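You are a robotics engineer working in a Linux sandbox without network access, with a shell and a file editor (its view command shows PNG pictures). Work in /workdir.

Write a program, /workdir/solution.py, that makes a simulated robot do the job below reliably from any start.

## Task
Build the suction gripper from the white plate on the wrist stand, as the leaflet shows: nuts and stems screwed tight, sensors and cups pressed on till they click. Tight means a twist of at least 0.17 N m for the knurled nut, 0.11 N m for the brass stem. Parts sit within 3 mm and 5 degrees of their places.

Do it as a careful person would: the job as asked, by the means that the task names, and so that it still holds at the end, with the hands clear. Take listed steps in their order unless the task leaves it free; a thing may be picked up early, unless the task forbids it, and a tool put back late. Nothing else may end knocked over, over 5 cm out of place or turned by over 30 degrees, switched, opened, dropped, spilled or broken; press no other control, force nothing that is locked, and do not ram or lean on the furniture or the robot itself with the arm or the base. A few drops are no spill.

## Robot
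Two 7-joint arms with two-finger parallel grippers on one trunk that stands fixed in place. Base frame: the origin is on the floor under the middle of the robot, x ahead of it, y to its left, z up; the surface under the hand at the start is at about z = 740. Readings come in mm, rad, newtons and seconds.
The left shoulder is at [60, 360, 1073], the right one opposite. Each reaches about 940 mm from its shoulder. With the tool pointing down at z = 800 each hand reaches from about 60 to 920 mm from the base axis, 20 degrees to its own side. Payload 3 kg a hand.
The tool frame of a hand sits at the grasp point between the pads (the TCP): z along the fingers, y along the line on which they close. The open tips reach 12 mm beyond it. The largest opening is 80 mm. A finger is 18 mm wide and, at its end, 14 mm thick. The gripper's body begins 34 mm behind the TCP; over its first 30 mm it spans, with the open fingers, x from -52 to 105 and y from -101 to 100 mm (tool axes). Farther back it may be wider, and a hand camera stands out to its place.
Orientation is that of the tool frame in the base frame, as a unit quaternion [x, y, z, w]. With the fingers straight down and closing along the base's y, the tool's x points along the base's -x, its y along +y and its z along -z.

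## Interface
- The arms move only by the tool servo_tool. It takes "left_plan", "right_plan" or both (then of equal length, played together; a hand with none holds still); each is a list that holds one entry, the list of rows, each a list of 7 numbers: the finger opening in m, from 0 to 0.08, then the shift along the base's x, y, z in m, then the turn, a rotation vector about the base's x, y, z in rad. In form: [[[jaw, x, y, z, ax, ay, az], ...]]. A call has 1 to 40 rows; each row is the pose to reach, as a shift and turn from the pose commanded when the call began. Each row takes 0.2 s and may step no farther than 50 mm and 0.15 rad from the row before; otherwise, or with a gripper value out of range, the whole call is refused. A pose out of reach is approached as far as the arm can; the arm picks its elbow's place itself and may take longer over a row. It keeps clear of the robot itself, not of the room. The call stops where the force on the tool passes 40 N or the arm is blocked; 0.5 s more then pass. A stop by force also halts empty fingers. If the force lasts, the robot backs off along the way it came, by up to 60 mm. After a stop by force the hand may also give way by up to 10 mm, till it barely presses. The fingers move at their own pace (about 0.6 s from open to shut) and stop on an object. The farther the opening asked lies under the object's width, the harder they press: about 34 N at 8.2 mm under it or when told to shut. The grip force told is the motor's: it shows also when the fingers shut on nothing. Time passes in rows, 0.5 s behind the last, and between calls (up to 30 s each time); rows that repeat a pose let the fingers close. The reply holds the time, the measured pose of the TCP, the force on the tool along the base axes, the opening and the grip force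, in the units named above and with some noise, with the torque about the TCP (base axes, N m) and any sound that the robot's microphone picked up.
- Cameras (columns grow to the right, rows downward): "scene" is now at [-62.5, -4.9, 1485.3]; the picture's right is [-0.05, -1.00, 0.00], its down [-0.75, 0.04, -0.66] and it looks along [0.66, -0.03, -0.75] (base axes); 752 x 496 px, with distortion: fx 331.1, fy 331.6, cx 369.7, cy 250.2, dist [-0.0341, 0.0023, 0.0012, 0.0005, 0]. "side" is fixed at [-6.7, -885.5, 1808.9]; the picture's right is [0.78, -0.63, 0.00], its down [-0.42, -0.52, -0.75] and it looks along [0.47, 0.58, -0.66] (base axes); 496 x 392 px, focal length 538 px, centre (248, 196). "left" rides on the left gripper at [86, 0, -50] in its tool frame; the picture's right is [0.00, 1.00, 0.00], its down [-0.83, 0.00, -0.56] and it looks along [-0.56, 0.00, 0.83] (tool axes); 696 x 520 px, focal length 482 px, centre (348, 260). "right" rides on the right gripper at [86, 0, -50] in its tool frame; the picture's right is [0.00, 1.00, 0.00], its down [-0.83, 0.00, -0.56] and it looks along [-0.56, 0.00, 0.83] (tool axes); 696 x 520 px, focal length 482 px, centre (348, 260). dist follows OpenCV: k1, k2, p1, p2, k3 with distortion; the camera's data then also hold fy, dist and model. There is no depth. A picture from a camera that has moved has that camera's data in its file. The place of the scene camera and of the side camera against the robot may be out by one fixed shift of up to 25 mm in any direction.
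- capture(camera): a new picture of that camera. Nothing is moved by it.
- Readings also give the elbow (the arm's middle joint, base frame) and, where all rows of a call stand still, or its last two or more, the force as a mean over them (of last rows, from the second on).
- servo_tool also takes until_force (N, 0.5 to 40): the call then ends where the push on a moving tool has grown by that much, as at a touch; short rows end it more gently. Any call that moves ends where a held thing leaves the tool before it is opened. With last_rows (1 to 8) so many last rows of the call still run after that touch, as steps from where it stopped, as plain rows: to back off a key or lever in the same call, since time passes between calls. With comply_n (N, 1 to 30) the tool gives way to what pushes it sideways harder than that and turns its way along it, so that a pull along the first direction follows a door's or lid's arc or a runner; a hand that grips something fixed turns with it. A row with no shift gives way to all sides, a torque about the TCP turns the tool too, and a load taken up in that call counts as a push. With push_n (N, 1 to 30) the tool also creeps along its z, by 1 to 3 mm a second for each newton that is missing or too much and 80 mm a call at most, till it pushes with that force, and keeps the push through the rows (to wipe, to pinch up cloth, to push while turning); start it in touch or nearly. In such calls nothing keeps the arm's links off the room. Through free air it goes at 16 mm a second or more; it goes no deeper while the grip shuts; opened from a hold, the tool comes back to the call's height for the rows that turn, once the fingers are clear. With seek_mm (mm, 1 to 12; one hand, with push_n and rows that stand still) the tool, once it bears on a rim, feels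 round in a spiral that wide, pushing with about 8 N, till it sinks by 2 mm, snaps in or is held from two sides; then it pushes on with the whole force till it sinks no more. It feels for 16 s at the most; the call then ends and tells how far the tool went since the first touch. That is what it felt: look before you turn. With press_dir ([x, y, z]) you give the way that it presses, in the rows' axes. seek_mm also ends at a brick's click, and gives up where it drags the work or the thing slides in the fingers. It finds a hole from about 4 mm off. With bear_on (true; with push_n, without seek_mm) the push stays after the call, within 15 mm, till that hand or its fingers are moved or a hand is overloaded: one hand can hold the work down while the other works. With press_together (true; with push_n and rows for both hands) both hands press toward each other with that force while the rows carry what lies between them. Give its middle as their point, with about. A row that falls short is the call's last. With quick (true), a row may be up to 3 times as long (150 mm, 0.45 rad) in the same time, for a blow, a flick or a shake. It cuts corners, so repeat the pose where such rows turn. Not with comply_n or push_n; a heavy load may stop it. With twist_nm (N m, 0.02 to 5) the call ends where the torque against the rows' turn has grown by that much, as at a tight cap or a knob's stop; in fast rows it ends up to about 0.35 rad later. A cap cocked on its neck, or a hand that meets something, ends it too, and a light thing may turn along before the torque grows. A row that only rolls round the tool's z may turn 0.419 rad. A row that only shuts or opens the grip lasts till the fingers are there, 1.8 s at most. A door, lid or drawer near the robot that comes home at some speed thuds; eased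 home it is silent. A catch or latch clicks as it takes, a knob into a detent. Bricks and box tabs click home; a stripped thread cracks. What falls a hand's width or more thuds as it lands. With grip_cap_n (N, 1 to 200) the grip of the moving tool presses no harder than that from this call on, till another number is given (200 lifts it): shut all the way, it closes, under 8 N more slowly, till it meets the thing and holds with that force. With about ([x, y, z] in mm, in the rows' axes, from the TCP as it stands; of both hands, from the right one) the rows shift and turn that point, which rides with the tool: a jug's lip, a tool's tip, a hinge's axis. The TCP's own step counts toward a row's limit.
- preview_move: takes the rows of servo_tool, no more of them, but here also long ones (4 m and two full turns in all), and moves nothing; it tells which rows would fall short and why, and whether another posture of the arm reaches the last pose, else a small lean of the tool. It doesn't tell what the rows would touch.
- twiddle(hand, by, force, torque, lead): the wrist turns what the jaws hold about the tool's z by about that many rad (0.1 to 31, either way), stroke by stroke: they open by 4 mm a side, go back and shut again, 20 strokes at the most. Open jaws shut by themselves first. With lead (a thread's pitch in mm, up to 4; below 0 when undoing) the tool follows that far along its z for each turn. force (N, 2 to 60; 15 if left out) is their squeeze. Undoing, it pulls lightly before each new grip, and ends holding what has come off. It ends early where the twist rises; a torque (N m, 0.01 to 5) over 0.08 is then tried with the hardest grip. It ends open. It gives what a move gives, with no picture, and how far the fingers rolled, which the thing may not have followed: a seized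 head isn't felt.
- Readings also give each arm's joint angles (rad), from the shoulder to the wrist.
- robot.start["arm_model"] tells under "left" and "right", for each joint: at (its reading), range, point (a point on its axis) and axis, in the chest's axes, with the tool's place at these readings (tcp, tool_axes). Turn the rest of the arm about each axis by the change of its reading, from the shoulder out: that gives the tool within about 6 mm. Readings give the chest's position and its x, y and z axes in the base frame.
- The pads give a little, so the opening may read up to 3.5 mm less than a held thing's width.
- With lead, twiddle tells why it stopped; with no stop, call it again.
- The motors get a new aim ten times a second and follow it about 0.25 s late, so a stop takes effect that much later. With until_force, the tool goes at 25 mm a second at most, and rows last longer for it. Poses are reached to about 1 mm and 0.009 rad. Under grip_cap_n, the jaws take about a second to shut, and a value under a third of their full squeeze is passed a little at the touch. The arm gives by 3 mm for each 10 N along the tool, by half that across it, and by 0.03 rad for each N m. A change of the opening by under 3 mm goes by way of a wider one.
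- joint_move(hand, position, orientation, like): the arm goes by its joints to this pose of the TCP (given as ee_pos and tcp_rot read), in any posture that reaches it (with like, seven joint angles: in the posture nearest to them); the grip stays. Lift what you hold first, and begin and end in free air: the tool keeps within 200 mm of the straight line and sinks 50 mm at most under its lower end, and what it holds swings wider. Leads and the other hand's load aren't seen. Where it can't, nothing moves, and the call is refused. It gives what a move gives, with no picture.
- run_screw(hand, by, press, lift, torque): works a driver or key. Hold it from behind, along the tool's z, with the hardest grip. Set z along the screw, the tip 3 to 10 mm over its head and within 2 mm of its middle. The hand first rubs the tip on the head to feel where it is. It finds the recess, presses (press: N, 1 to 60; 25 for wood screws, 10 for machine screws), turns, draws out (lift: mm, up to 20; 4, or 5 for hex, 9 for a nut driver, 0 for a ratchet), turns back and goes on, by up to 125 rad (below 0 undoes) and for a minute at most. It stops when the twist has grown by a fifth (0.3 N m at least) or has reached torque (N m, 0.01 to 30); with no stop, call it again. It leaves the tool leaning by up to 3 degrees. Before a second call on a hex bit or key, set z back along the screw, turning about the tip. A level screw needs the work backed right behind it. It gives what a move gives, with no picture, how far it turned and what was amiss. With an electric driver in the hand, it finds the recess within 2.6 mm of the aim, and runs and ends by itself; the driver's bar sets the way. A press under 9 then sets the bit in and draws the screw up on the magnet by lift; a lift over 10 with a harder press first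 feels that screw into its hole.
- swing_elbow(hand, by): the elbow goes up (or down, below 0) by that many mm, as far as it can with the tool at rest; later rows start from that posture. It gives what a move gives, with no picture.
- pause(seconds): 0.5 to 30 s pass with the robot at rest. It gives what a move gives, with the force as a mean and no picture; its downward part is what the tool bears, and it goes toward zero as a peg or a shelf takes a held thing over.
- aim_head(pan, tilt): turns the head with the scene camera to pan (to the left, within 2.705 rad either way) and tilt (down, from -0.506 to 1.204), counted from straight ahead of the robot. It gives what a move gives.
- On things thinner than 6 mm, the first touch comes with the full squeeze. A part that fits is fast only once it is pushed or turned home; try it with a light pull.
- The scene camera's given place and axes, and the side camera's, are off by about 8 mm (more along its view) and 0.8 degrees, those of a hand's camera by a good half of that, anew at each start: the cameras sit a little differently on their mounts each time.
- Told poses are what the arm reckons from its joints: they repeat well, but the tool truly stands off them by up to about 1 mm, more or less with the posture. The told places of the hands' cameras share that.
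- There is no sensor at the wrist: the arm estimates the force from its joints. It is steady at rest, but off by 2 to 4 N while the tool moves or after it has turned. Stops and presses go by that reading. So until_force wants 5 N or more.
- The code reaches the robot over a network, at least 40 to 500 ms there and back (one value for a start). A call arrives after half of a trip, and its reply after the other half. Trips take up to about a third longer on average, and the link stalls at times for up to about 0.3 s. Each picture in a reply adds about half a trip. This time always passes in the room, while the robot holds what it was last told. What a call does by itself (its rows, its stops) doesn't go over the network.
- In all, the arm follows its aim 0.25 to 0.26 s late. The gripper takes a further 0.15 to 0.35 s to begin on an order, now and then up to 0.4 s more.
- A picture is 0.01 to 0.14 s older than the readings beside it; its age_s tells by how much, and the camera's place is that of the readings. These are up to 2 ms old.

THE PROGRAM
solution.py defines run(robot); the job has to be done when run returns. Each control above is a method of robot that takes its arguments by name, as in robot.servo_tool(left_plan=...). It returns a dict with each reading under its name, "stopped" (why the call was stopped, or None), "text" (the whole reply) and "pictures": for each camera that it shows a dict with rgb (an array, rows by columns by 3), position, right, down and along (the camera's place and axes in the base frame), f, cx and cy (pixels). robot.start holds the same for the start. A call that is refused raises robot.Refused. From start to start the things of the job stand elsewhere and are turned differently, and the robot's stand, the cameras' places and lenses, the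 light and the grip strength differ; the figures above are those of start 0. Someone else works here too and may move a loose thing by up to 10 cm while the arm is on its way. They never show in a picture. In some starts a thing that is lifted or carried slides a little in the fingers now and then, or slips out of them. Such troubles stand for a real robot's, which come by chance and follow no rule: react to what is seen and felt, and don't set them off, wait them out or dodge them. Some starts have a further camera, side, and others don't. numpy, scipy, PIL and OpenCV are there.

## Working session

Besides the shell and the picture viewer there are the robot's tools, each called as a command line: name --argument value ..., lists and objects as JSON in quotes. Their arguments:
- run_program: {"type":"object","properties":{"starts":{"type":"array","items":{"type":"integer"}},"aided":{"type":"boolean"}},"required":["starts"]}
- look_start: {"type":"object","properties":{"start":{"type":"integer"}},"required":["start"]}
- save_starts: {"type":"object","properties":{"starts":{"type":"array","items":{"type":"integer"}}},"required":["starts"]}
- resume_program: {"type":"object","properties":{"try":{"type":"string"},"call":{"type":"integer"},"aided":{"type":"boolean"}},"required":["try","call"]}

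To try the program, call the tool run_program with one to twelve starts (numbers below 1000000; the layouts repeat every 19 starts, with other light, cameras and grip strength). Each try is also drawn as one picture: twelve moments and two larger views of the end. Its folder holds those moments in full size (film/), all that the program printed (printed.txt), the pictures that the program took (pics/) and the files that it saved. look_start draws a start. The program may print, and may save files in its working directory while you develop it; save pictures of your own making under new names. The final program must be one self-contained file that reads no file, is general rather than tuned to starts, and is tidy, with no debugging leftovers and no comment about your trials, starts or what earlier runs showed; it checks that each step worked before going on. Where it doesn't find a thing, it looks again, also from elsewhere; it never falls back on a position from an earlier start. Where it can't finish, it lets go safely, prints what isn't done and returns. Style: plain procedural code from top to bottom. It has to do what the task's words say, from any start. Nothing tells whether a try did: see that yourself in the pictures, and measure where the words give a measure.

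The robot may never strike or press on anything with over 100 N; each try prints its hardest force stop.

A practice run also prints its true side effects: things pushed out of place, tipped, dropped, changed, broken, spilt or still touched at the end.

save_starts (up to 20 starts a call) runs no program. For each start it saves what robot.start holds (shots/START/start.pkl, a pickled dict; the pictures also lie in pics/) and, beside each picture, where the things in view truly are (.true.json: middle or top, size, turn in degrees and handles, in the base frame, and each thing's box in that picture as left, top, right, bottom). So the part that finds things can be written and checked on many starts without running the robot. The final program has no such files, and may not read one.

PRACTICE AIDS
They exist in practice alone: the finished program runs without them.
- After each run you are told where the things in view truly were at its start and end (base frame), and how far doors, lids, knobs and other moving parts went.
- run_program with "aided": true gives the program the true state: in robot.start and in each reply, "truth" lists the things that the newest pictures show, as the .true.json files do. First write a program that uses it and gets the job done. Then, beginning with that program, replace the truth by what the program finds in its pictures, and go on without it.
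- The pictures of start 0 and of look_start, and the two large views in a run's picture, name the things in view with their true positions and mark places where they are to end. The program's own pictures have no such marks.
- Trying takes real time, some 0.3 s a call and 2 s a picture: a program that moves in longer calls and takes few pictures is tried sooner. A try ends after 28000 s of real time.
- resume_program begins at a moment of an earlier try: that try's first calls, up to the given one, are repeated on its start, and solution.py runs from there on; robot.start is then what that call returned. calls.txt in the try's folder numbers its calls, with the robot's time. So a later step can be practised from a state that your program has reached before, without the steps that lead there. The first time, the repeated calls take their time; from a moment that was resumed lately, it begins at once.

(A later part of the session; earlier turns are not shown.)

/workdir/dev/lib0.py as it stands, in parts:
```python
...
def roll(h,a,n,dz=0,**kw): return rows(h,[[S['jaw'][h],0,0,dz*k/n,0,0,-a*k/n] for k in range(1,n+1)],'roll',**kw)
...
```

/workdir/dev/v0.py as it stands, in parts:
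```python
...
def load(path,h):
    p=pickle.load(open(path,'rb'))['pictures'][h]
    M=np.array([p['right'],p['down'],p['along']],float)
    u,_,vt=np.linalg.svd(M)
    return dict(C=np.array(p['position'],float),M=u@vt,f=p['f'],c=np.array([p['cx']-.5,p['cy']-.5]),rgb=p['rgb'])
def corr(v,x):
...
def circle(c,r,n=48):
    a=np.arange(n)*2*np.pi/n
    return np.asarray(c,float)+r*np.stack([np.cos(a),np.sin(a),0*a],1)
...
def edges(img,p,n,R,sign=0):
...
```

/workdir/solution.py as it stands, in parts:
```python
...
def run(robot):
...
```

```bash
mkdir -p /workdir/dev/src; cd /workdir/dev/src; cat > 1_head.py <<'EOF'
"""Builds the suction gripper on the wrist stand in the leaflet's order: spacer, plate, nuts, stems, sensors, cups.

Lengths are in mm and angles in rad, in the base frame. A thing is a dict with its kind, the place "p" of the middle
of its foot and its axes "R". A hand's pose is (x, y, z, yaw, pitch): the fingers always close along a level line,
yaw is counted on without wrapping, and a pitch above 0 leans the hand over to the side of its camera.
"""
import cv2
import numpy as np
from scipy.ndimage import map_coordinates
from scipy.optimize import least_squares
from scipy.spatial import ConvexHull
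from scipy.spatial.transform import Rotation

TABLE = 740.0
SIDE = {"left": 1, "right": -1}
UP = np.array([0.0, 0.0, 1.0])
CAMERA_IN_TOOL = np.array([86.0, 0.0, -50.0])
CAMERA_AXES_IN_TOOL = np.array([[0, 1, 0], [-0.8269, 0, -0.5623], [-0.5623, 0, 0.8269]])

# All that is known of the robot and the bench; run() fills it in.
cell = {}


class Setback(Exception):
    """A step did not work out; the bench is looked over and the step is tried again."""


# ---------------------------------------------------------------------------------------------------------------------
# The shapes of the things, each a list of convex pieces in the thing's own frame
# ---------------------------------------------------------------------------------------------------------------------

def lathe(*profile, sides=32, x=0.0, y=0.0):
    """The corners of a round piece with the given (radius, height) profile."""
    angles = np.arange(sides) * 2 * np.pi / sides
    return np.array([[x + r * np.cos(a), y + r * np.sin(a), z] for r, z in profile for a in angles])


def slab(length, width, *heights):
    return np.array([[i * length / 2, j * width / 2, z] for i in (-1, 1) for j in (-1, 1) for z in heights])


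STUDS = (-26, 26)
FLANGE_TOP, STUD_TOP = 50.0, 89.0
SHAPES = {
    "stand": [slab(130, 92, 0, 10), lathe((24, 10), (24, 38)), lathe((40, 38), (40, FLANGE_TOP))]
             + [lathe((3.9, FLANGE_TOP), (3.9, STUD_TOP - 1), (3, STUD_TOP), x=x) for x in STUDS],
    "leaflet": [np.vstack([slab(420, 193, 0), slab(420, 4, 265)])],
    "holder": [slab(160, 104, 0, 17)],
    "rest": [slab(220, 70, 0, 12)],
    "spacer": [slab(90, 48, 0, 18)],
    "plate": [slab(380, 56, 0, 8)],
    "nut": [lathe((11.2, 0), (12, 1), (12, 13), (11.2, 14))],
    "stem": [lathe((4.2, 0), (4.9, 1), (4.9, 7)), lathe((10.9, 7), (10.9, 24), sides=6),
             lathe((4.5, 24), (4.5, 32), (3.3, 34))],
    "sensor": [lathe((5.2, 0), (6, 1), (6, 10.5)), lathe((8, 10.5), (8, 34)), lathe((7.5, 34), (7.5, 44), (6.7, 45))],
    "cup": [lathe((10.5, 0), (10.5, 12)), lathe((10.5, 12), (17.5, 16), (17.5, 18), (11, 22)),
            lathe((11, 22), (19, 29), (19, 30))],
}
HOLES = {
    "spacer": [lathe((4.8, 18), x=x) for x in STUDS],
    "plate": [lathe((r, 8), x=side * x) for x, r in ((26, 4.75), (85, 5.65), (125, 6.65), (165, 5.65))
              for side in (-1, 1)],
}
COLOUR = {"spacer": "blue", "plate": "grey", "nut": "black", "stem": "brass", "sensor": "orange", "cup": "black"}
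# Where along the plate the small parts go.
SEATS = {"nut": STUDS, "stem": (-165, -85, 85, 165), "sensor": (-125, 125), "cup": (-165, -85, 85, 165)}
# The ways in which a small part can rest: the tilt of its axis and the height of its foot.
RESTS = {"nut": [(0, 0), (np.pi / 2, 11.5)], "stem": [(0, 0), (np.pi / 2, 9.5), (np.pi, 34)],
         "sensor": [(0, 0), (np.pi / 2, 8), (np.pi, 45)], "cup": [(0, 0), (np.pi, 30), (1.45, 15.3), (1.16, 9.6)]}


def turned(yaw, tilt=0.0):
    """Axes that are tilted about y and then turned about z."""
    c, s, ct, st = np.cos(yaw), np.sin(yaw), np.cos(tilt), np.sin(tilt)
    return np.array([[c * ct, -s, c * st], [s * ct, c, s * st], [-st, 0, ct]])


def make(kind, place, axes):
    return {"kind": kind, "p": np.array(place, float), "R": axes, "fitted": False}


def placed(thing, points):
    return np.asarray(points, float) @ thing["R"].T + thing["p"]


def heading(thing):
    return np.arctan2(-thing["R"][0, 1], thing["R"][1, 1])


def tilt_of(thing):
    return np.arccos(np.clip(thing["R"][2, 2], -1, 1))


def height_of(kind):
    return SHAPES[kind][-1][:, 2].max()


def middle(thing):
    return placed(thing, UP * height_of(thing["kind"]) / 2)


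def things_of(*kinds):
    return [thing for thing in cell["things"] if thing["kind"] in kinds]


def loose(*kinds):
    return [thing for thing in things_of(*kinds) if not thing["fitted"]]


def the(kind):
    if not things_of(kind):
        raise Setback(f"the {kind} is not to be seen")
    return things_of(kind)[0]


def wrapped(angle, period=2 * np.pi):
    return (angle + period / 2) % period - period / 2


def span(vector):
    return np.linalg.norm(vector, axis=-1)


EOF
cat > 2_pictures.py <<'EOF'
# ---------------------------------------------------------------------------------------------------------------------
# Pictures
# ---------------------------------------------------------------------------------------------------------------------

def ramp(values, none, full):
    return np.clip((values - none) / (full - none), 0, 1)


def make_view(hand, picture):
    """A hand camera's picture with its geometry and one map for each colour, judged against the bench's green."""
    rgb = picture["rgb"].astype(np.float32)
    if hand not in cell["tint"]:
        green = (rgb[..., 1] > 1.1 * rgb[..., 0]) & (rgb[..., 1] > rgb[..., 2])
        if green.mean() < 0.05:
            raise Setback("the bench is not to be seen")
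        cell["tint"][hand] = np.median(rgb[green], axis=0)
    rgb /= cell["tint"][hand]
    smooth = cv2.GaussianBlur(rgb, (0, 0), 0.9) + 0.02
    light = smooth[..., 1]
    red, blue = smooth[..., 0] / light, smooth[..., 2] / light
    warm = ramp(blue, 0.85, 0.6) * ramp(light, 0.1, 0.2)
    plain = ramp(red, 1.08, 1.22) * ramp(blue, 0.85, 1.0)
    left, _, right = np.linalg.svd(np.array([picture["right"], picture["down"], picture["along"]], float))
    return mounted({
        "hand": hand, "told_eye": np.array(picture["position"], float), "told_axes": left @ right,
        "f": picture["f"], "centre": np.array([picture["cx"], picture["cy"]]) - 0.5,
        "rgb": cv2.GaussianBlur(rgb, (0, 0), 0.6), "light": light,
        "green": ramp(red, 1.22, 1.08) * ramp(blue, 0.65, 0.85) * ramp(blue, 1.5, 1.25) * ramp(light, 0.15, 0.3),
        "teal": ramp(red, 0.96, 0.86) * ramp(blue, 1.5, 1.25),
        "grey": plain * ramp(light, 0.4, 0.6),
        "black": np.maximum(plain * ramp(light, 0.85, 0.65), ramp(light, 0.32, 0.2) * (1 - warm)),
        "brass": warm * ramp(red, 2.15, 1.9),
        "orange": ramp(red, 1.6, 2.1) * ramp(blue, 1.0, 0.8),
        "blue": ramp(blue / red, 1.4, 2.0),
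    }, cell["mount"][hand])


def mounted(view, mount):
    """The view with its camera shifted and turned on the mount; "floor" is the row where the fingers begin."""
    view = dict(view, eye=view["told_eye"] + mount[:3] @ view["told_axes"],
                axes=Rotation.from_rotvec(mount[3:]).as_matrix() @ view["told_axes"])
    tips = view["told_eye"] + ([9, 0, 12] - CAMERA_IN_TOOL) @ CAMERA_AXES_IN_TOOL.T @ view["told_axes"]
    view["floor"] = min(project(view, tips)[1] - (8 if mount.any() else 50), len(view["light"]) - 2)
    return view


def project(view, points):
    local = (points - view["eye"]) @ view["axes"].T
    return local[..., :2] / np.maximum(local[..., 2:], 5) * view["f"] + view["centre"]


def on_level(view, pixels, z):
    """Where the rays through the pixels meet the height z."""
    rays = (np.asarray(pixels) - view["centre"]) / view["f"] @ view["axes"][:2] + view["axes"][2]
    return view["eye"] + rays * (z - view["eye"][2]) / np.minimum(rays[..., 2:], -0.01)


def pixels_per_mm(view, point):
    return view["f"] / max((point - view["eye"]) @ view["axes"][2], 5)


def in_sight(view, pixels):
    return ((pixels > 2) & (pixels < [view["light"].shape[1] - 3, view["floor"]])).all(axis=-1)


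def sample(image, pixels):
    if image.ndim == 3:
        return np.stack([sample(image[..., i], pixels) for i in range(3)], axis=-1)
    return map_coordinates(image, [pixels[..., 1], pixels[..., 0]], order=1, mode="nearest")


def hull(view, corners):
    """The corners on a convex piece's outline, in order, and their pixels."""
    pixels = project(view, corners)
    order = cv2.convexHull(pixels.astype(np.float32), returnPoints=False).ravel()
    return corners[order], pixels[order]


def within(polygon, pixels):
    sides = np.roll(polygon, -1, axis=0) - polygon
    offsets = pixels[:, None] - polygon
    return (sides[:, 0] * offsets[..., 1] >= sides[:, 1] * offsets[..., 0]).all(axis=1)


def outline(view, thing, pieces):
    """Points on the visible outline of the thing's pieces, in its own frame, with the picture's outward normals."""
    hulls = [hull(view, placed(thing, piece)) for piece in pieces]
    points, normals = [], []
    for corners, polygon in hulls:
        sides = np.roll(polygon, -1, axis=0) - polygon
        ends = np.cumsum(span(sides))
        count = int(np.clip(ends[-1] / 3, 16, 90))
        along = (np.arange(count) + 0.5) * ends[-1] / count
        side = np.searchsorted(ends, along)
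        share = ((ends[side] - along) / span(sides[side]))[:, None]
        point = share * corners[side] + (1 - share) * np.roll(corners, -1, axis=0)[side]
        normal = sides[side, ::-1] * [1, -1] / span(sides[side])[:, None]
        outside = project(view, point) + normal
        seen = in_sight(view, outside)
        for cover in [other for _, other in hulls if other is not polygon] + view.get("covers", []):
            seen &= ~within(cover, outside)
        points.append((point[seen] - thing["p"]) @ thing["R"])
        normals.append(normal[seen])
    return np.vstack(points), np.vstack(normals)


def edge_offsets(image, pixels, normals, reach):
    """How far along each normal the strongest edge lies, and its strength; a colour map has to fall outward."""
    steps = np.linspace(-reach, reach, 2 * int(reach * 2) + 3)
    line = pixels[:, None] + normals[:, None] * steps[:, None]
    fall = sample(image, line - 0.8 * normals[:, None]) - sample(image, line + 0.8 * normals[:, None])
    fall = span(fall) if image.ndim == 3 else fall
    best = (fall * (1 - 0.4 * (steps / reach) ** 2)).argmax(axis=1)
    strength = fall[np.arange(len(best)), best]
    weights = np.maximum(fall - 0.6 * strength[:, None], 0) * (abs(steps - steps[best, None]) < 1.5) + 1e-9
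    return weights @ steps / weights.sum(axis=1), strength


def fit(views, thing, features, slack, reaches, frame=np.eye(3)):
    """Shifts and turns a thing till its outlines lie on the pictures' edges.

    features: (pieces, name of the image) pairs. slack: the likely shift along and turn about each axis of the frame.
    reaches: how far to search in each round. Returns the moved thing and the share of the outline that met an edge.
    """
    thing, moved, share = dict(thing), np.zeros(6), 0.0
    prior = np.diag(1 / np.maximum(slack, 1e-6) ** 2)
    for reach in reaches:
        pivot, slopes, offsets, strengths, widths = middle(thing), [], [], [], []
        for view in views:
            for pieces, image in features:
                local, normals = outline(view, thing, pieces)
                if len(local) == 0:
                    continue
                points = placed(thing, local)
                pixels = project(view, points)
                width = max(reach * pixels_per_mm(view, points.mean(axis=0)), 1.5)
                offset, strength = edge_offsets(view[image], pixels, normals, width)
                slope = np.stack([((project(view, points + 0.1 * axis) - pixels) * normals).sum(axis=1) / 0.1
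                                  for axis in np.eye(3)], axis=1)
                slopes.append(np.hstack([slope @ frame, np.cross(points - pivot, slope) @ frame]))
                offsets.append(offset)
                strengths.append(ramp(strength, 0.04, 0.15))
                widths.append(np.full(len(offset), width))
        if not slopes:
            return thing, 0.0
        slopes, offsets, strengths, widths = map(np.concatenate, (slopes, offsets, strengths, widths))
        step = np.zeros(6)
        for scale in (1.0, 0.5, 0.3, 0.2, 0.2):
            weights = 0.3 * strengths / (1 + ((offsets - slopes @ step) / np.maximum(scale * widths, 0.6)) ** 2)
            step = np.linalg.solve(slopes.T * weights @ slopes + prior, slopes.T * weights @ offsets - prior @ moved)
        moved += step
        turn = Rotation.from_rotvec(frame @ step[3:]).as_matrix()
        thing.update(p=pivot + frame @ step[:3] + turn @ (thing["p"] - pivot), R=turn @ thing["R"])
        share = np.mean((abs(offsets - slopes @ step) < 1.2) & (strengths > 0.3))
    return thing, share


def silhouette(view, thing, pieces, corner=(0, 0), size=None):
    mask = np.zeros(view["light"].shape if size is None else size[::-1], np.uint8)
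    for piece in pieces:
        cv2.fillConvexPoly(mask, np.round((hull(view, placed(thing, piece))[1] - corner) * 8).astype(np.int32), 1,
                           shift=3)
    return mask


def grown(mask, pixels):
    return cv2.dilate(mask, cv2.getStructuringElement(cv2.MORPH_ELLIPSE, (2 * int(pixels) + 1,) * 2))


def coloured(kind):
    """The pieces that show a part's colour, and that colour; a sensor's body mirrors the bench."""
    return SHAPES[kind][2:] if kind == "sensor" else SHAPES[kind], COLOUR[kind]


def contrast(view, thing, pieces, colour):
    """The share of a colour inside the pieces' silhouette less that just outside; None if they are out of sight."""
    pixels = project(view, placed(thing, np.vstack(pieces)))
    if not in_sight(view, pixels).all():
        return None
    rim = max(2.5 * pixels_per_mm(view, thing["p"]), 2)
    low, high = np.maximum(pixels.min(axis=0) - rim - 1, 0).astype(int), (pixels.max(axis=0) + rim + 2).astype(int)
    patch = view[colour][low[1]:high[1], low[0]:high[0]]
    inside = silhouette(view, thing, pieces, low, patch.shape[::-1])
    return patch[inside > 0].mean() - patch[grown(inside, rim) > inside].mean()


def likeness(views, thing):
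    """How well a part matches the better half of the views that show its place, from 0 to 1."""
    scores = [contrast(view, thing, *coloured(thing["kind"])) for view in views]
    scores = sorted((score for score in scores if score is not None), reverse=True)
    return np.mean(scores[:len(scores) // 2 + 1]) if scores else 0.0


EOF
cd ..; cat > off.py <<'EOF'
import glob,pickle,json,time,sys,os
src=''.join(open(f).read() for f in sorted(glob.glob('/workdir/dev/src/[0-9]*.py')))
open('/tmp/sol.py','w').write(src); exec(compile(src,'/tmp/sol.py','exec'))
np.set_printoptions(precision=2,suppress=True,linewidth=200)
NAMES={'spacer block':'spacer','white tool plate':'plate','knurled nut':'nut','brass stem':'stem','part sensor':'sensor','suction cup':'cup','stem holder':'holder','plate rest':'rest','leaflet':'leaflet'}
def reset():
    cell.clear(); cell.update(tint={},mount={h:np.zeros(6) for h in SIDE},things=[])
def loadv(path,h):
    r=pickle.load(open(path,'rb')); v=make_view(h,r['pictures'][h]); v['raw']=r['pictures'][h]['rgb']; v['truth']=r.get('truth',[]); return v
def draw(v,items,c,rad,size=300):
    k=3; im=cv2.resize((255*(v['raw']/255.)**.7).astype(np.uint8),None,fx=k,fy=k,interpolation=cv2.INTER_CUBIC)
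    r=int(rad*pixels_per_mm(v,c)*k); m=(project(v,c)+.5)*k-.5
    out=cv2.resize(cv2.getRectSubPix(im,(2*r,2*r),tuple(m)),(size,size),interpolation=cv2.INTER_AREA if 2*r>size else cv2.INTER_CUBIC)
    for t,pieces in items:
        loc,_=outline(v,t,pieces)
        for p in project(v,placed(t,loc)):
            q=((p+.5)*k-.5-m)*size/(2*r)+size/2-.5; cv2.circle(out,tuple(np.round(q).astype(int)),1,(255,0,255),-1)
    return out[...,::-1]
def sheet(ims,n,path='/tmp/a.png'):
    ims=list(ims)
    while len(ims)%n: ims.append(ims[0]*0)
    cv2.imwrite(path,np.vstack([np.hstack(ims[i:i+n]) for i in range(0,len(ims),n)]))
EOF
cat > t1.py <<'EOF'
exec(open('off.py').read())
ims=[]
for s,n,h in [(12,'sv_left3','left'),(7,'sv_right4','right'),(17,'sv_right3','right')]:
    reset(); loadv(f'../runs/009_start{s}/sv_{h}0.pkl',h); v=loadv(f'../runs/009_start{s}/{n}.pkl',h)
    a=np.dstack([v['blue']+v['grey']*.6,v['teal']+v['grey']*.6,v['grey']*.6]); b=np.dstack([v['black'],v['brass'],v['orange']])
    ims+=[cv2.resize(x[:400],None,fx=.8,fy=.8,interpolation=cv2.INTER_AREA) for x in (v['raw'][...,::-1],np.clip(a*255,0,255).astype(np.uint8),(b*255).astype(np.uint8))]
sheet(ims,3)
EOF
python3 t1.py
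```

```text
(no output)
```

View /tmp/a.png

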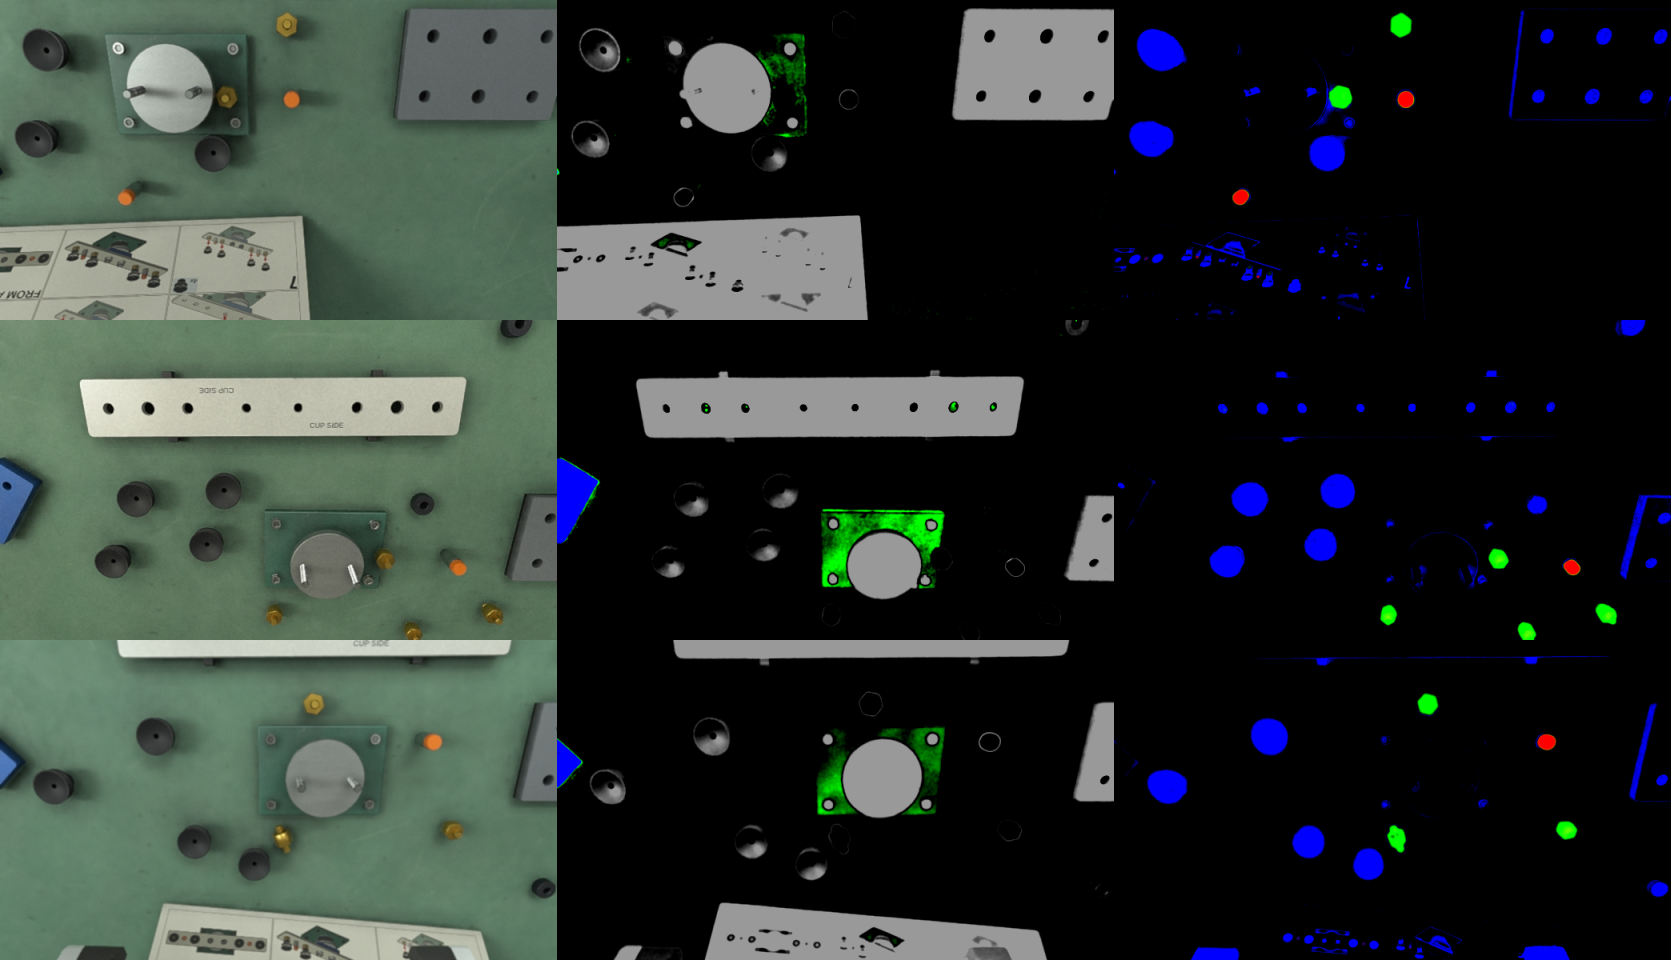

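```bash
cd /workdir && ls -la . dev dev/src && cat dev/src/1_head.py
```

```text
.:
total 32
drwxr-xr-x  7 agent agent 4096 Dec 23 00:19 .
drwxr-xr-x 22 root  root  4096 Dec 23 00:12 ..
drwxr-xr-x  3 agent agent 4096 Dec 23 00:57 dev
drwxr-xr-x  2 agent agent 4096 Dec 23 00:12 pics
drwxr-xr-x 20 agent agent 4096 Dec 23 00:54 runs
drwxr-xr-x 24 agent agent 4096 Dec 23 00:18 shots
-rw-r--r--  1 agent agent 3655 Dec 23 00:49 solution.py
drwxr-xr-x  3 agent agent 4096 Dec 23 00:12 start0

dev:
total 44
drwxr-xr-x 3 agent agent 4096 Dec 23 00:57 .
drwxr-xr-x 7 agent agent 4096 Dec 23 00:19 ..
-rw-r--r-- 1 agent agent 1469 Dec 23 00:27 col.py
-rw-r--r-- 1 agent agent 1154 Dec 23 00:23 geo1.py
-rw-r--r-- 1 agent agent 1261 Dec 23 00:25 geo2.py
-rw-r--r-- 1 agent agent 2854 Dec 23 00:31 lib0.py
-rw-r--r-- 1 agent agent 1493 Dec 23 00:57 off.py
drwxr-xr-x 2 agent agent 4096 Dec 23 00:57 src
-rw-r--r-- 1 agent agent  536 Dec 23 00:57 t1.py
-rw-r--r-- 1 agent agent 3541 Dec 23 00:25 v0.py

dev/src:
total 28
drwxr-xr-x 2 agent agent 4096 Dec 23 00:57 .
drwxr-xr-x 3 agent agent 4096 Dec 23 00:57 ..
-rw-r--r-- 1 agent agent 4759 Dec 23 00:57 1_head.py
-rw-r--r-- 1 agent agent 9696 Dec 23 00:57 2_pictures.py
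"""Builds the suction gripper on the wrist stand in the leaflet's order: spacer, plate, nuts, stems, sensors, cups.

Lengths are in mm and angles in rad, in the base frame. A thing is a dict with its kind, the place "p" of the middle
of its foot and its axes "R". A hand's pose is (x, y, z, yaw, pitch): the fingers always close along a level line,
yaw is counted on without wrapping, and a pitch above 0 leans the hand over to the side of its camera.
"""
import cv2
import numpy as np
from scipy.ndimage import map_coordinates
from scipy.optimize import least_squares
from scipy.spatial import ConvexHull
from scipy.spatial.transform import Rotation

TABLE = 740.0
SIDE = {"left": 1, "right": -1}
UP = np.array([0.0, 0.0, 1.0])
CAMERA_IN_TOOL = np.array([86.0, 0.0, -50.0])
CAMERA_AXES_IN_TOOL = np.array([[0, 1, 0], [-0.8269, 0, -0.5623], [-0.5623, 0, 0.8269]])

# All that is known of the robot and the bench; run() fills it in.
cell = {}


class Setback(Exception):
    """A step did not work out; the bench is looked over and the step is tried again."""


# ---------------------------------------------------------------------------------------------------------------------
# The shapes of the things, each a list of convex pieces in the thing's own frame
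# ---------------------------------------------------------------------------------------------------------------------

def lathe(*profile, sides=32, x=0.0, y=0.0):
    """The corners of a round piece with the given (radius, height) profile."""
    angles = np.arange(sides) * 2 * np.pi / sides
    return np.array([[x + r * np.cos(a), y + r * np.sin(a), z] for r, z in profile for a in angles])


def slab(length, width, *heights):
    return np.array([[i * length / 2, j * width / 2, z] for i in (-1, 1) for j in (-1, 1) for z in heights])


STUDS = (-26, 26)
FLANGE_TOP, STUD_TOP = 50.0, 89.0
SHAPES = {
    "stand": [slab(130, 92, 0, 10), lathe((24, 10), (24, 38)), lathe((40, 38), (40, FLANGE_TOP))]
             + [lathe((3.9, FLANGE_TOP), (3.9, STUD_TOP - 1), (3, STUD_TOP), x=x) for x in STUDS],
    "leaflet": [np.vstack([slab(420, 193, 0), slab(420, 4, 265)])],
    "holder": [slab(160, 104, 0, 17)],
    "rest": [slab(220, 70, 0, 12)],
    "spacer": [slab(90, 48, 0, 18)],
    "plate": [slab(380, 56, 0, 8)],
    "nut": [lathe((11.2, 0), (12, 1), (12, 13), (11.2, 14))],
    "stem": [lathe((4.2, 0), (4.9, 1), (4.9, 7)), lathe((10.9, 7), (10.9, 24), sides=6),
             lathe((4.5, 24), (4.5, 32), (3.3, 34))],
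    "sensor": [lathe((5.2, 0), (6, 1), (6, 10.5)), lathe((8, 10.5), (8, 34)), lathe((7.5, 34), (7.5, 44), (6.7, 45))],
    "cup": [lathe((10.5, 0), (10.5, 12)), lathe((10.5, 12), (17.5, 16), (17.5, 18), (11, 22)),
            lathe((11, 22), (19, 29), (19, 30))],
}
HOLES = {
    "spacer": [lathe((4.8, 18), x=x) for x in STUDS],
    "plate": [lathe((r, 8), x=side * x) for x, r in ((26, 4.75), (85, 5.65), (125, 6.65), (165, 5.65))
              for side in (-1, 1)],
}
COLOUR = {"spacer": "blue", "plate": "grey", "nut": "black", "stem": "brass", "sensor": "orange", "cup": "black"}
# Where along the plate the small parts go.
SEATS = {"nut": STUDS, "stem": (-165, -85, 85, 165), "sensor": (-125, 125), "cup": (-165, -85, 85, 165)}
# The ways in which a small part can rest: the tilt of its axis and the height of its foot.
RESTS = {"nut": [(0, 0), (np.pi / 2, 11.5)], "stem": [(0, 0), (np.pi / 2, 9.5), (np.pi, 34)],
         "sensor": [(0, 0), (np.pi / 2, 8), (np.pi, 45)], "cup": [(0, 0), (np.pi, 30), (1.45, 15.3), (1.16, 9.6)]}


def turned(yaw, tilt=0.0):
    """Axes that are tilted about y and then turned about z."""
    c, s, ct, st = np.cos(yaw), np.sin(yaw), np.cos(tilt), np.sin(tilt)
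    return np.array([[c * ct, -s, c * st], [s * ct, c, s * st], [-st, 0, ct]])


def make(kind, place, axes):
    return {"kind": kind, "p": np.array(place, float), "R": axes, "fitted": False}


def placed(thing, points):
    return np.asarray(points, float) @ thing["R"].T + thing["p"]


def heading(thing):
    return np.arctan2(-thing["R"][0, 1], thing["R"][1, 1])


def tilt_of(thing):
    return np.arccos(np.clip(thing["R"][2, 2], -1, 1))


def height_of(kind):
    return SHAPES[kind][-1][:, 2].max()


def middle(thing):
    return placed(thing, UP * height_of(thing["kind"]) / 2)


def things_of(*kinds):
    return [thing for thing in cell["things"] if thing["kind"] in kinds]


def loose(*kinds):
    return [thing for thing in things_of(*kinds) if not thing["fitted"]]


def the(kind):
    if not things_of(kind):
        raise Setback(f"the {kind} is not to be seen")
    return things_of(kind)[0]


def wrapped(angle, period=2 * np.pi):
    return (angle + period / 2) % period - period / 2


def span(vector):
    return np.linalg.norm(vector, axis=-1)
```

```bash
cd /workdir && cat dev/src/2_pictures.py && cat dev/off.py && cat dev/t1.py
```

```text
# ---------------------------------------------------------------------------------------------------------------------
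# Pictures
# ---------------------------------------------------------------------------------------------------------------------

def ramp(values, none, full):
    return np.clip((values - none) / (full - none), 0, 1)


def make_view(hand, picture):
    """A hand camera's picture with its geometry and one map for each colour, judged against the bench's green."""
    rgb = picture["rgb"].astype(np.float32)
    if hand not in cell["tint"]:
        green = (rgb[..., 1] > 1.1 * rgb[..., 0]) & (rgb[..., 1] > rgb[..., 2])
        if green.mean() < 0.05:
            raise Setback("the bench is not to be seen")
        cell["tint"][hand] = np.median(rgb[green], axis=0)
    rgb /= cell["tint"][hand]
    smooth = cv2.GaussianBlur(rgb, (0, 0), 0.9) + 0.02
    light = smooth[..., 1]
    red, blue = smooth[..., 0] / light, smooth[..., 2] / light
    warm = ramp(blue, 0.85, 0.6) * ramp(light, 0.1, 0.2)
    plain = ramp(red, 1.08, 1.22) * ramp(blue, 0.85, 1.0)
    left, _, right = np.linalg.svd(np.array([picture["right"], picture["down"], picture["along"]], float))
    return mounted({
        "hand": hand, "told_eye": np.array(picture["position"], float), "told_axes": left @ right,
        "f": picture["f"], "centre": np.array([picture["cx"], picture["cy"]]) - 0.5,
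        "rgb": cv2.GaussianBlur(rgb, (0, 0), 0.6), "light": light,
        "green": ramp(red, 1.22, 1.08) * ramp(blue, 0.65, 0.85) * ramp(blue, 1.5, 1.25) * ramp(light, 0.15, 0.3),
        "teal": ramp(red, 0.96, 0.86) * ramp(blue, 1.5, 1.25),
        "grey": plain * ramp(light, 0.4, 0.6),
        "black": np.maximum(plain * ramp(light, 0.85, 0.65), ramp(light, 0.32, 0.2) * (1 - warm)),
        "brass": warm * ramp(red, 2.15, 1.9),
        "orange": ramp(red, 1.6, 2.1) * ramp(blue, 1.0, 0.8),
        "blue": ramp(blue / red, 1.4, 2.0),
    }, cell["mount"][hand])


def mounted(view, mount):
    """The view with its camera shifted and turned on the mount; "floor" is the row where the fingers begin."""
    view = dict(view, eye=view["told_eye"] + mount[:3] @ view["told_axes"],
                axes=Rotation.from_rotvec(mount[3:]).as_matrix() @ view["told_axes"])
    tips = view["told_eye"] + ([9, 0, 12] - CAMERA_IN_TOOL) @ CAMERA_AXES_IN_TOOL.T @ view["told_axes"]
    view["floor"] = min(project(view, tips)[1] - (8 if mount.any() else 50), len(view["light"]) - 2)
    return view


def project(view, points):
    local = (points - view["eye"]) @ view["axes"].T
    return local[..., :2] / np.maximum(local[..., 2:], 5) * view["f"] + view["centre"]


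def on_level(view, pixels, z):
    """Where the rays through the pixels meet the height z."""
    rays = (np.asarray(pixels) - view["centre"]) / view["f"] @ view["axes"][:2] + view["axes"][2]
    return view["eye"] + rays * (z - view["eye"][2]) / np.minimum(rays[..., 2:], -0.01)


def pixels_per_mm(view, point):
    return view["f"] / max((point - view["eye"]) @ view["axes"][2], 5)


def in_sight(view, pixels):
    return ((pixels > 2) & (pixels < [view["light"].shape[1] - 3, view["floor"]])).all(axis=-1)


def sample(image, pixels):
    if image.ndim == 3:
        return np.stack([sample(image[..., i], pixels) for i in range(3)], axis=-1)
    return map_coordinates(image, [pixels[..., 1], pixels[..., 0]], order=1, mode="nearest")


def hull(view, corners):
    """The corners on a convex piece's outline, in order, and their pixels."""
    pixels = project(view, corners)
    order = cv2.convexHull(pixels.astype(np.float32), returnPoints=False).ravel()
    return corners[order], pixels[order]


def within(polygon, pixels):
    sides = np.roll(polygon, -1, axis=0) - polygon
    offsets = pixels[:, None] - polygon
    return (sides[:, 0] * offsets[..., 1] >= sides[:, 1] * offsets[..., 0]).all(axis=1)


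def outline(view, thing, pieces):
    """Points on the visible outline of the thing's pieces, in its own frame, with the picture's outward normals."""
    hulls = [hull(view, placed(thing, piece)) for piece in pieces]
    points, normals = [], []
    for corners, polygon in hulls:
        sides = np.roll(polygon, -1, axis=0) - polygon
        ends = np.cumsum(span(sides))
        count = int(np.clip(ends[-1] / 3, 16, 90))
        along = (np.arange(count) + 0.5) * ends[-1] / count
        side = np.searchsorted(ends, along)
        share = ((ends[side] - along) / span(sides[side]))[:, None]
        point = share * corners[side] + (1 - share) * np.roll(corners, -1, axis=0)[side]
        normal = sides[side, ::-1] * [1, -1] / span(sides[side])[:, None]
        outside = project(view, point) + normal
        seen = in_sight(view, outside)
        for cover in [other for _, other in hulls if other is not polygon] + view.get("covers", []):
            seen &= ~within(cover, outside)
        points.append((point[seen] - thing["p"]) @ thing["R"])
        normals.append(normal[seen])
    return np.vstack(points), np.vstack(normals)


def edge_offsets(image, pixels, normals, reach):
    """How far along each normal the strongest edge lies, and its strength; a colour map has to fall outward."""
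    steps = np.linspace(-reach, reach, 2 * int(reach * 2) + 3)
    line = pixels[:, None] + normals[:, None] * steps[:, None]
    fall = sample(image, line - 0.8 * normals[:, None]) - sample(image, line + 0.8 * normals[:, None])
    fall = span(fall) if image.ndim == 3 else fall
    best = (fall * (1 - 0.4 * (steps / reach) ** 2)).argmax(axis=1)
    strength = fall[np.arange(len(best)), best]
    weights = np.maximum(fall - 0.6 * strength[:, None], 0) * (abs(steps - steps[best, None]) < 1.5) + 1e-9
    return weights @ steps / weights.sum(axis=1), strength


def fit(views, thing, features, slack, reaches, frame=np.eye(3)):
    """Shifts and turns a thing till its outlines lie on the pictures' edges.

    features: (pieces, name of the image) pairs. slack: the likely shift along and turn about each axis of the frame.
    reaches: how far to search in each round. Returns the moved thing and the share of the outline that met an edge.
    """
    thing, moved, share = dict(thing), np.zeros(6), 0.0
    prior = np.diag(1 / np.maximum(slack, 1e-6) ** 2)
    for reach in reaches:
        pivot, slopes, offsets, strengths, widths = middle(thing), [], [], [], []
        for view in views:
            for pieces, image in features:
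                local, normals = outline(view, thing, pieces)
                if len(local) == 0:
                    continue
                points = placed(thing, local)
                pixels = project(view, points)
                width = max(reach * pixels_per_mm(view, points.mean(axis=0)), 1.5)
                offset, strength = edge_offsets(view[image], pixels, normals, width)
                slope = np.stack([((project(view, points + 0.1 * axis) - pixels) * normals).sum(axis=1) / 0.1
                                  for axis in np.eye(3)], axis=1)
                slopes.append(np.hstack([slope @ frame, np.cross(points - pivot, slope) @ frame]))
                offsets.append(offset)
                strengths.append(ramp(strength, 0.04, 0.15))
                widths.append(np.full(len(offset), width))
        if not slopes:
            return thing, 0.0
        slopes, offsets, strengths, widths = map(np.concatenate, (slopes, offsets, strengths, widths))
        step = np.zeros(6)
        for scale in (1.0, 0.5, 0.3, 0.2, 0.2):
            weights = 0.3 * strengths / (1 + ((offsets - slopes @ step) / np.maximum(scale * widths, 0.6)) ** 2)
            step = np.linalg.solve(slopes.T * weights @ slopes + prior, slopes.T * weights @ offsets - prior @ moved)
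        moved += step
        turn = Rotation.from_rotvec(frame @ step[3:]).as_matrix()
        thing.update(p=pivot + frame @ step[:3] + turn @ (thing["p"] - pivot), R=turn @ thing["R"])
        share = np.mean((abs(offsets - slopes @ step) < 1.2) & (strengths > 0.3))
    return thing, share


def silhouette(view, thing, pieces, corner=(0, 0), size=None):
    mask = np.zeros(view["light"].shape if size is None else size[::-1], np.uint8)
    for piece in pieces:
        cv2.fillConvexPoly(mask, np.round((hull(view, placed(thing, piece))[1] - corner) * 8).astype(np.int32), 1,
                           shift=3)
    return mask


def grown(mask, pixels):
    return cv2.dilate(mask, cv2.getStructuringElement(cv2.MORPH_ELLIPSE, (2 * int(pixels) + 1,) * 2))


def coloured(kind):
    """The pieces that show a part's colour, and that colour; a sensor's body mirrors the bench."""
    return SHAPES[kind][2:] if kind == "sensor" else SHAPES[kind], COLOUR[kind]


def contrast(view, thing, pieces, colour):
    """The share of a colour inside the pieces' silhouette less that just outside; None if they are out of sight."""
    pixels = project(view, placed(thing, np.vstack(pieces)))
    if not in_sight(view, pixels).all():
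        return None
    rim = max(2.5 * pixels_per_mm(view, thing["p"]), 2)
    low, high = np.maximum(pixels.min(axis=0) - rim - 1, 0).astype(int), (pixels.max(axis=0) + rim + 2).astype(int)
    patch = view[colour][low[1]:high[1], low[0]:high[0]]
    inside = silhouette(view, thing, pieces, low, patch.shape[::-1])
    return patch[inside > 0].mean() - patch[grown(inside, rim) > inside].mean()


def likeness(views, thing):
    """How well a part matches the better half of the views that show its place, from 0 to 1."""
    scores = [contrast(view, thing, *coloured(thing["kind"])) for view in views]
    scores = sorted((score for score in scores if score is not None), reverse=True)
    return np.mean(scores[:len(scores) // 2 + 1]) if scores else 0.0


import glob,pickle,json,time,sys,os
src=''.join(open(f).read() for f in sorted(glob.glob('/workdir/dev/src/[0-9]*.py')))
open('/tmp/sol.py','w').write(src); exec(compile(src,'/tmp/sol.py','exec'))
np.set_printoptions(precision=2,suppress=True,linewidth=200)
NAMES={'spacer block':'spacer','white tool plate':'plate','knurled nut':'nut','brass stem':'stem','part sensor':'sensor','suction cup':'cup','stem holder':'holder','plate rest':'rest','leaflet':'leaflet'}
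def reset():
    cell.clear(); cell.update(tint={},mount={h:np.zeros(6) for h in SIDE},things=[])
def loadv(path,h):
    r=pickle.load(open(path,'rb')); v=make_view(h,r['pictures'][h]); v['raw']=r['pictures'][h]['rgb']; v['truth']=r.get('truth',[]); return v
def draw(v,items,c,rad,size=300):
    k=3; im=cv2.resize((255*(v['raw']/255.)**.7).astype(np.uint8),None,fx=k,fy=k,interpolation=cv2.INTER_CUBIC)
    r=int(rad*pixels_per_mm(v,c)*k); m=(project(v,c)+.5)*k-.5
    out=cv2.resize(cv2.getRectSubPix(im,(2*r,2*r),tuple(m)),(size,size),interpolation=cv2.INTER_AREA if 2*r>size else cv2.INTER_CUBIC)
    for t,pieces in items:
        loc,_=outline(v,t,pieces)
        for p in project(v,placed(t,loc)):
            q=((p+.5)*k-.5-m)*size/(2*r)+size/2-.5; cv2.circle(out,tuple(np.round(q).astype(int)),1,(255,0,255),-1)
    return out[...,::-1]
def sheet(ims,n,path='/tmp/a.png'):
    ims=list(ims)
    while len(ims)%n: ims.append(ims[0]*0)
    cv2.imwrite(path,np.vstack([np.hstack(ims[i:i+n]) for i in range(0,len(ims),n)]))
exec(open('off.py').read())
ims=[]
for s,n,h in [(12,'sv_left3','left'),(7,'sv_right4','right'),(17,'sv_right3','right')]:
    reset(); loadv(f'../runs/009_start{s}/sv_{h}0.pkl',h); v=loadv(f'../runs/009_start{s}/{n}.pkl',h)
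    a=np.dstack([v['blue']+v['grey']*.6,v['teal']+v['grey']*.6,v['grey']*.6]); b=np.dstack([v['black'],v['brass'],v['orange']])
    ims+=[cv2.resize(x[:400],None,fx=.8,fy=.8,interpolation=cv2.INTER_AREA) for x in (v['raw'][...,::-1],np.clip(a*255,0,255).astype(np.uint8),(b*255).astype(np.uint8))]
sheet(ims,3)
```

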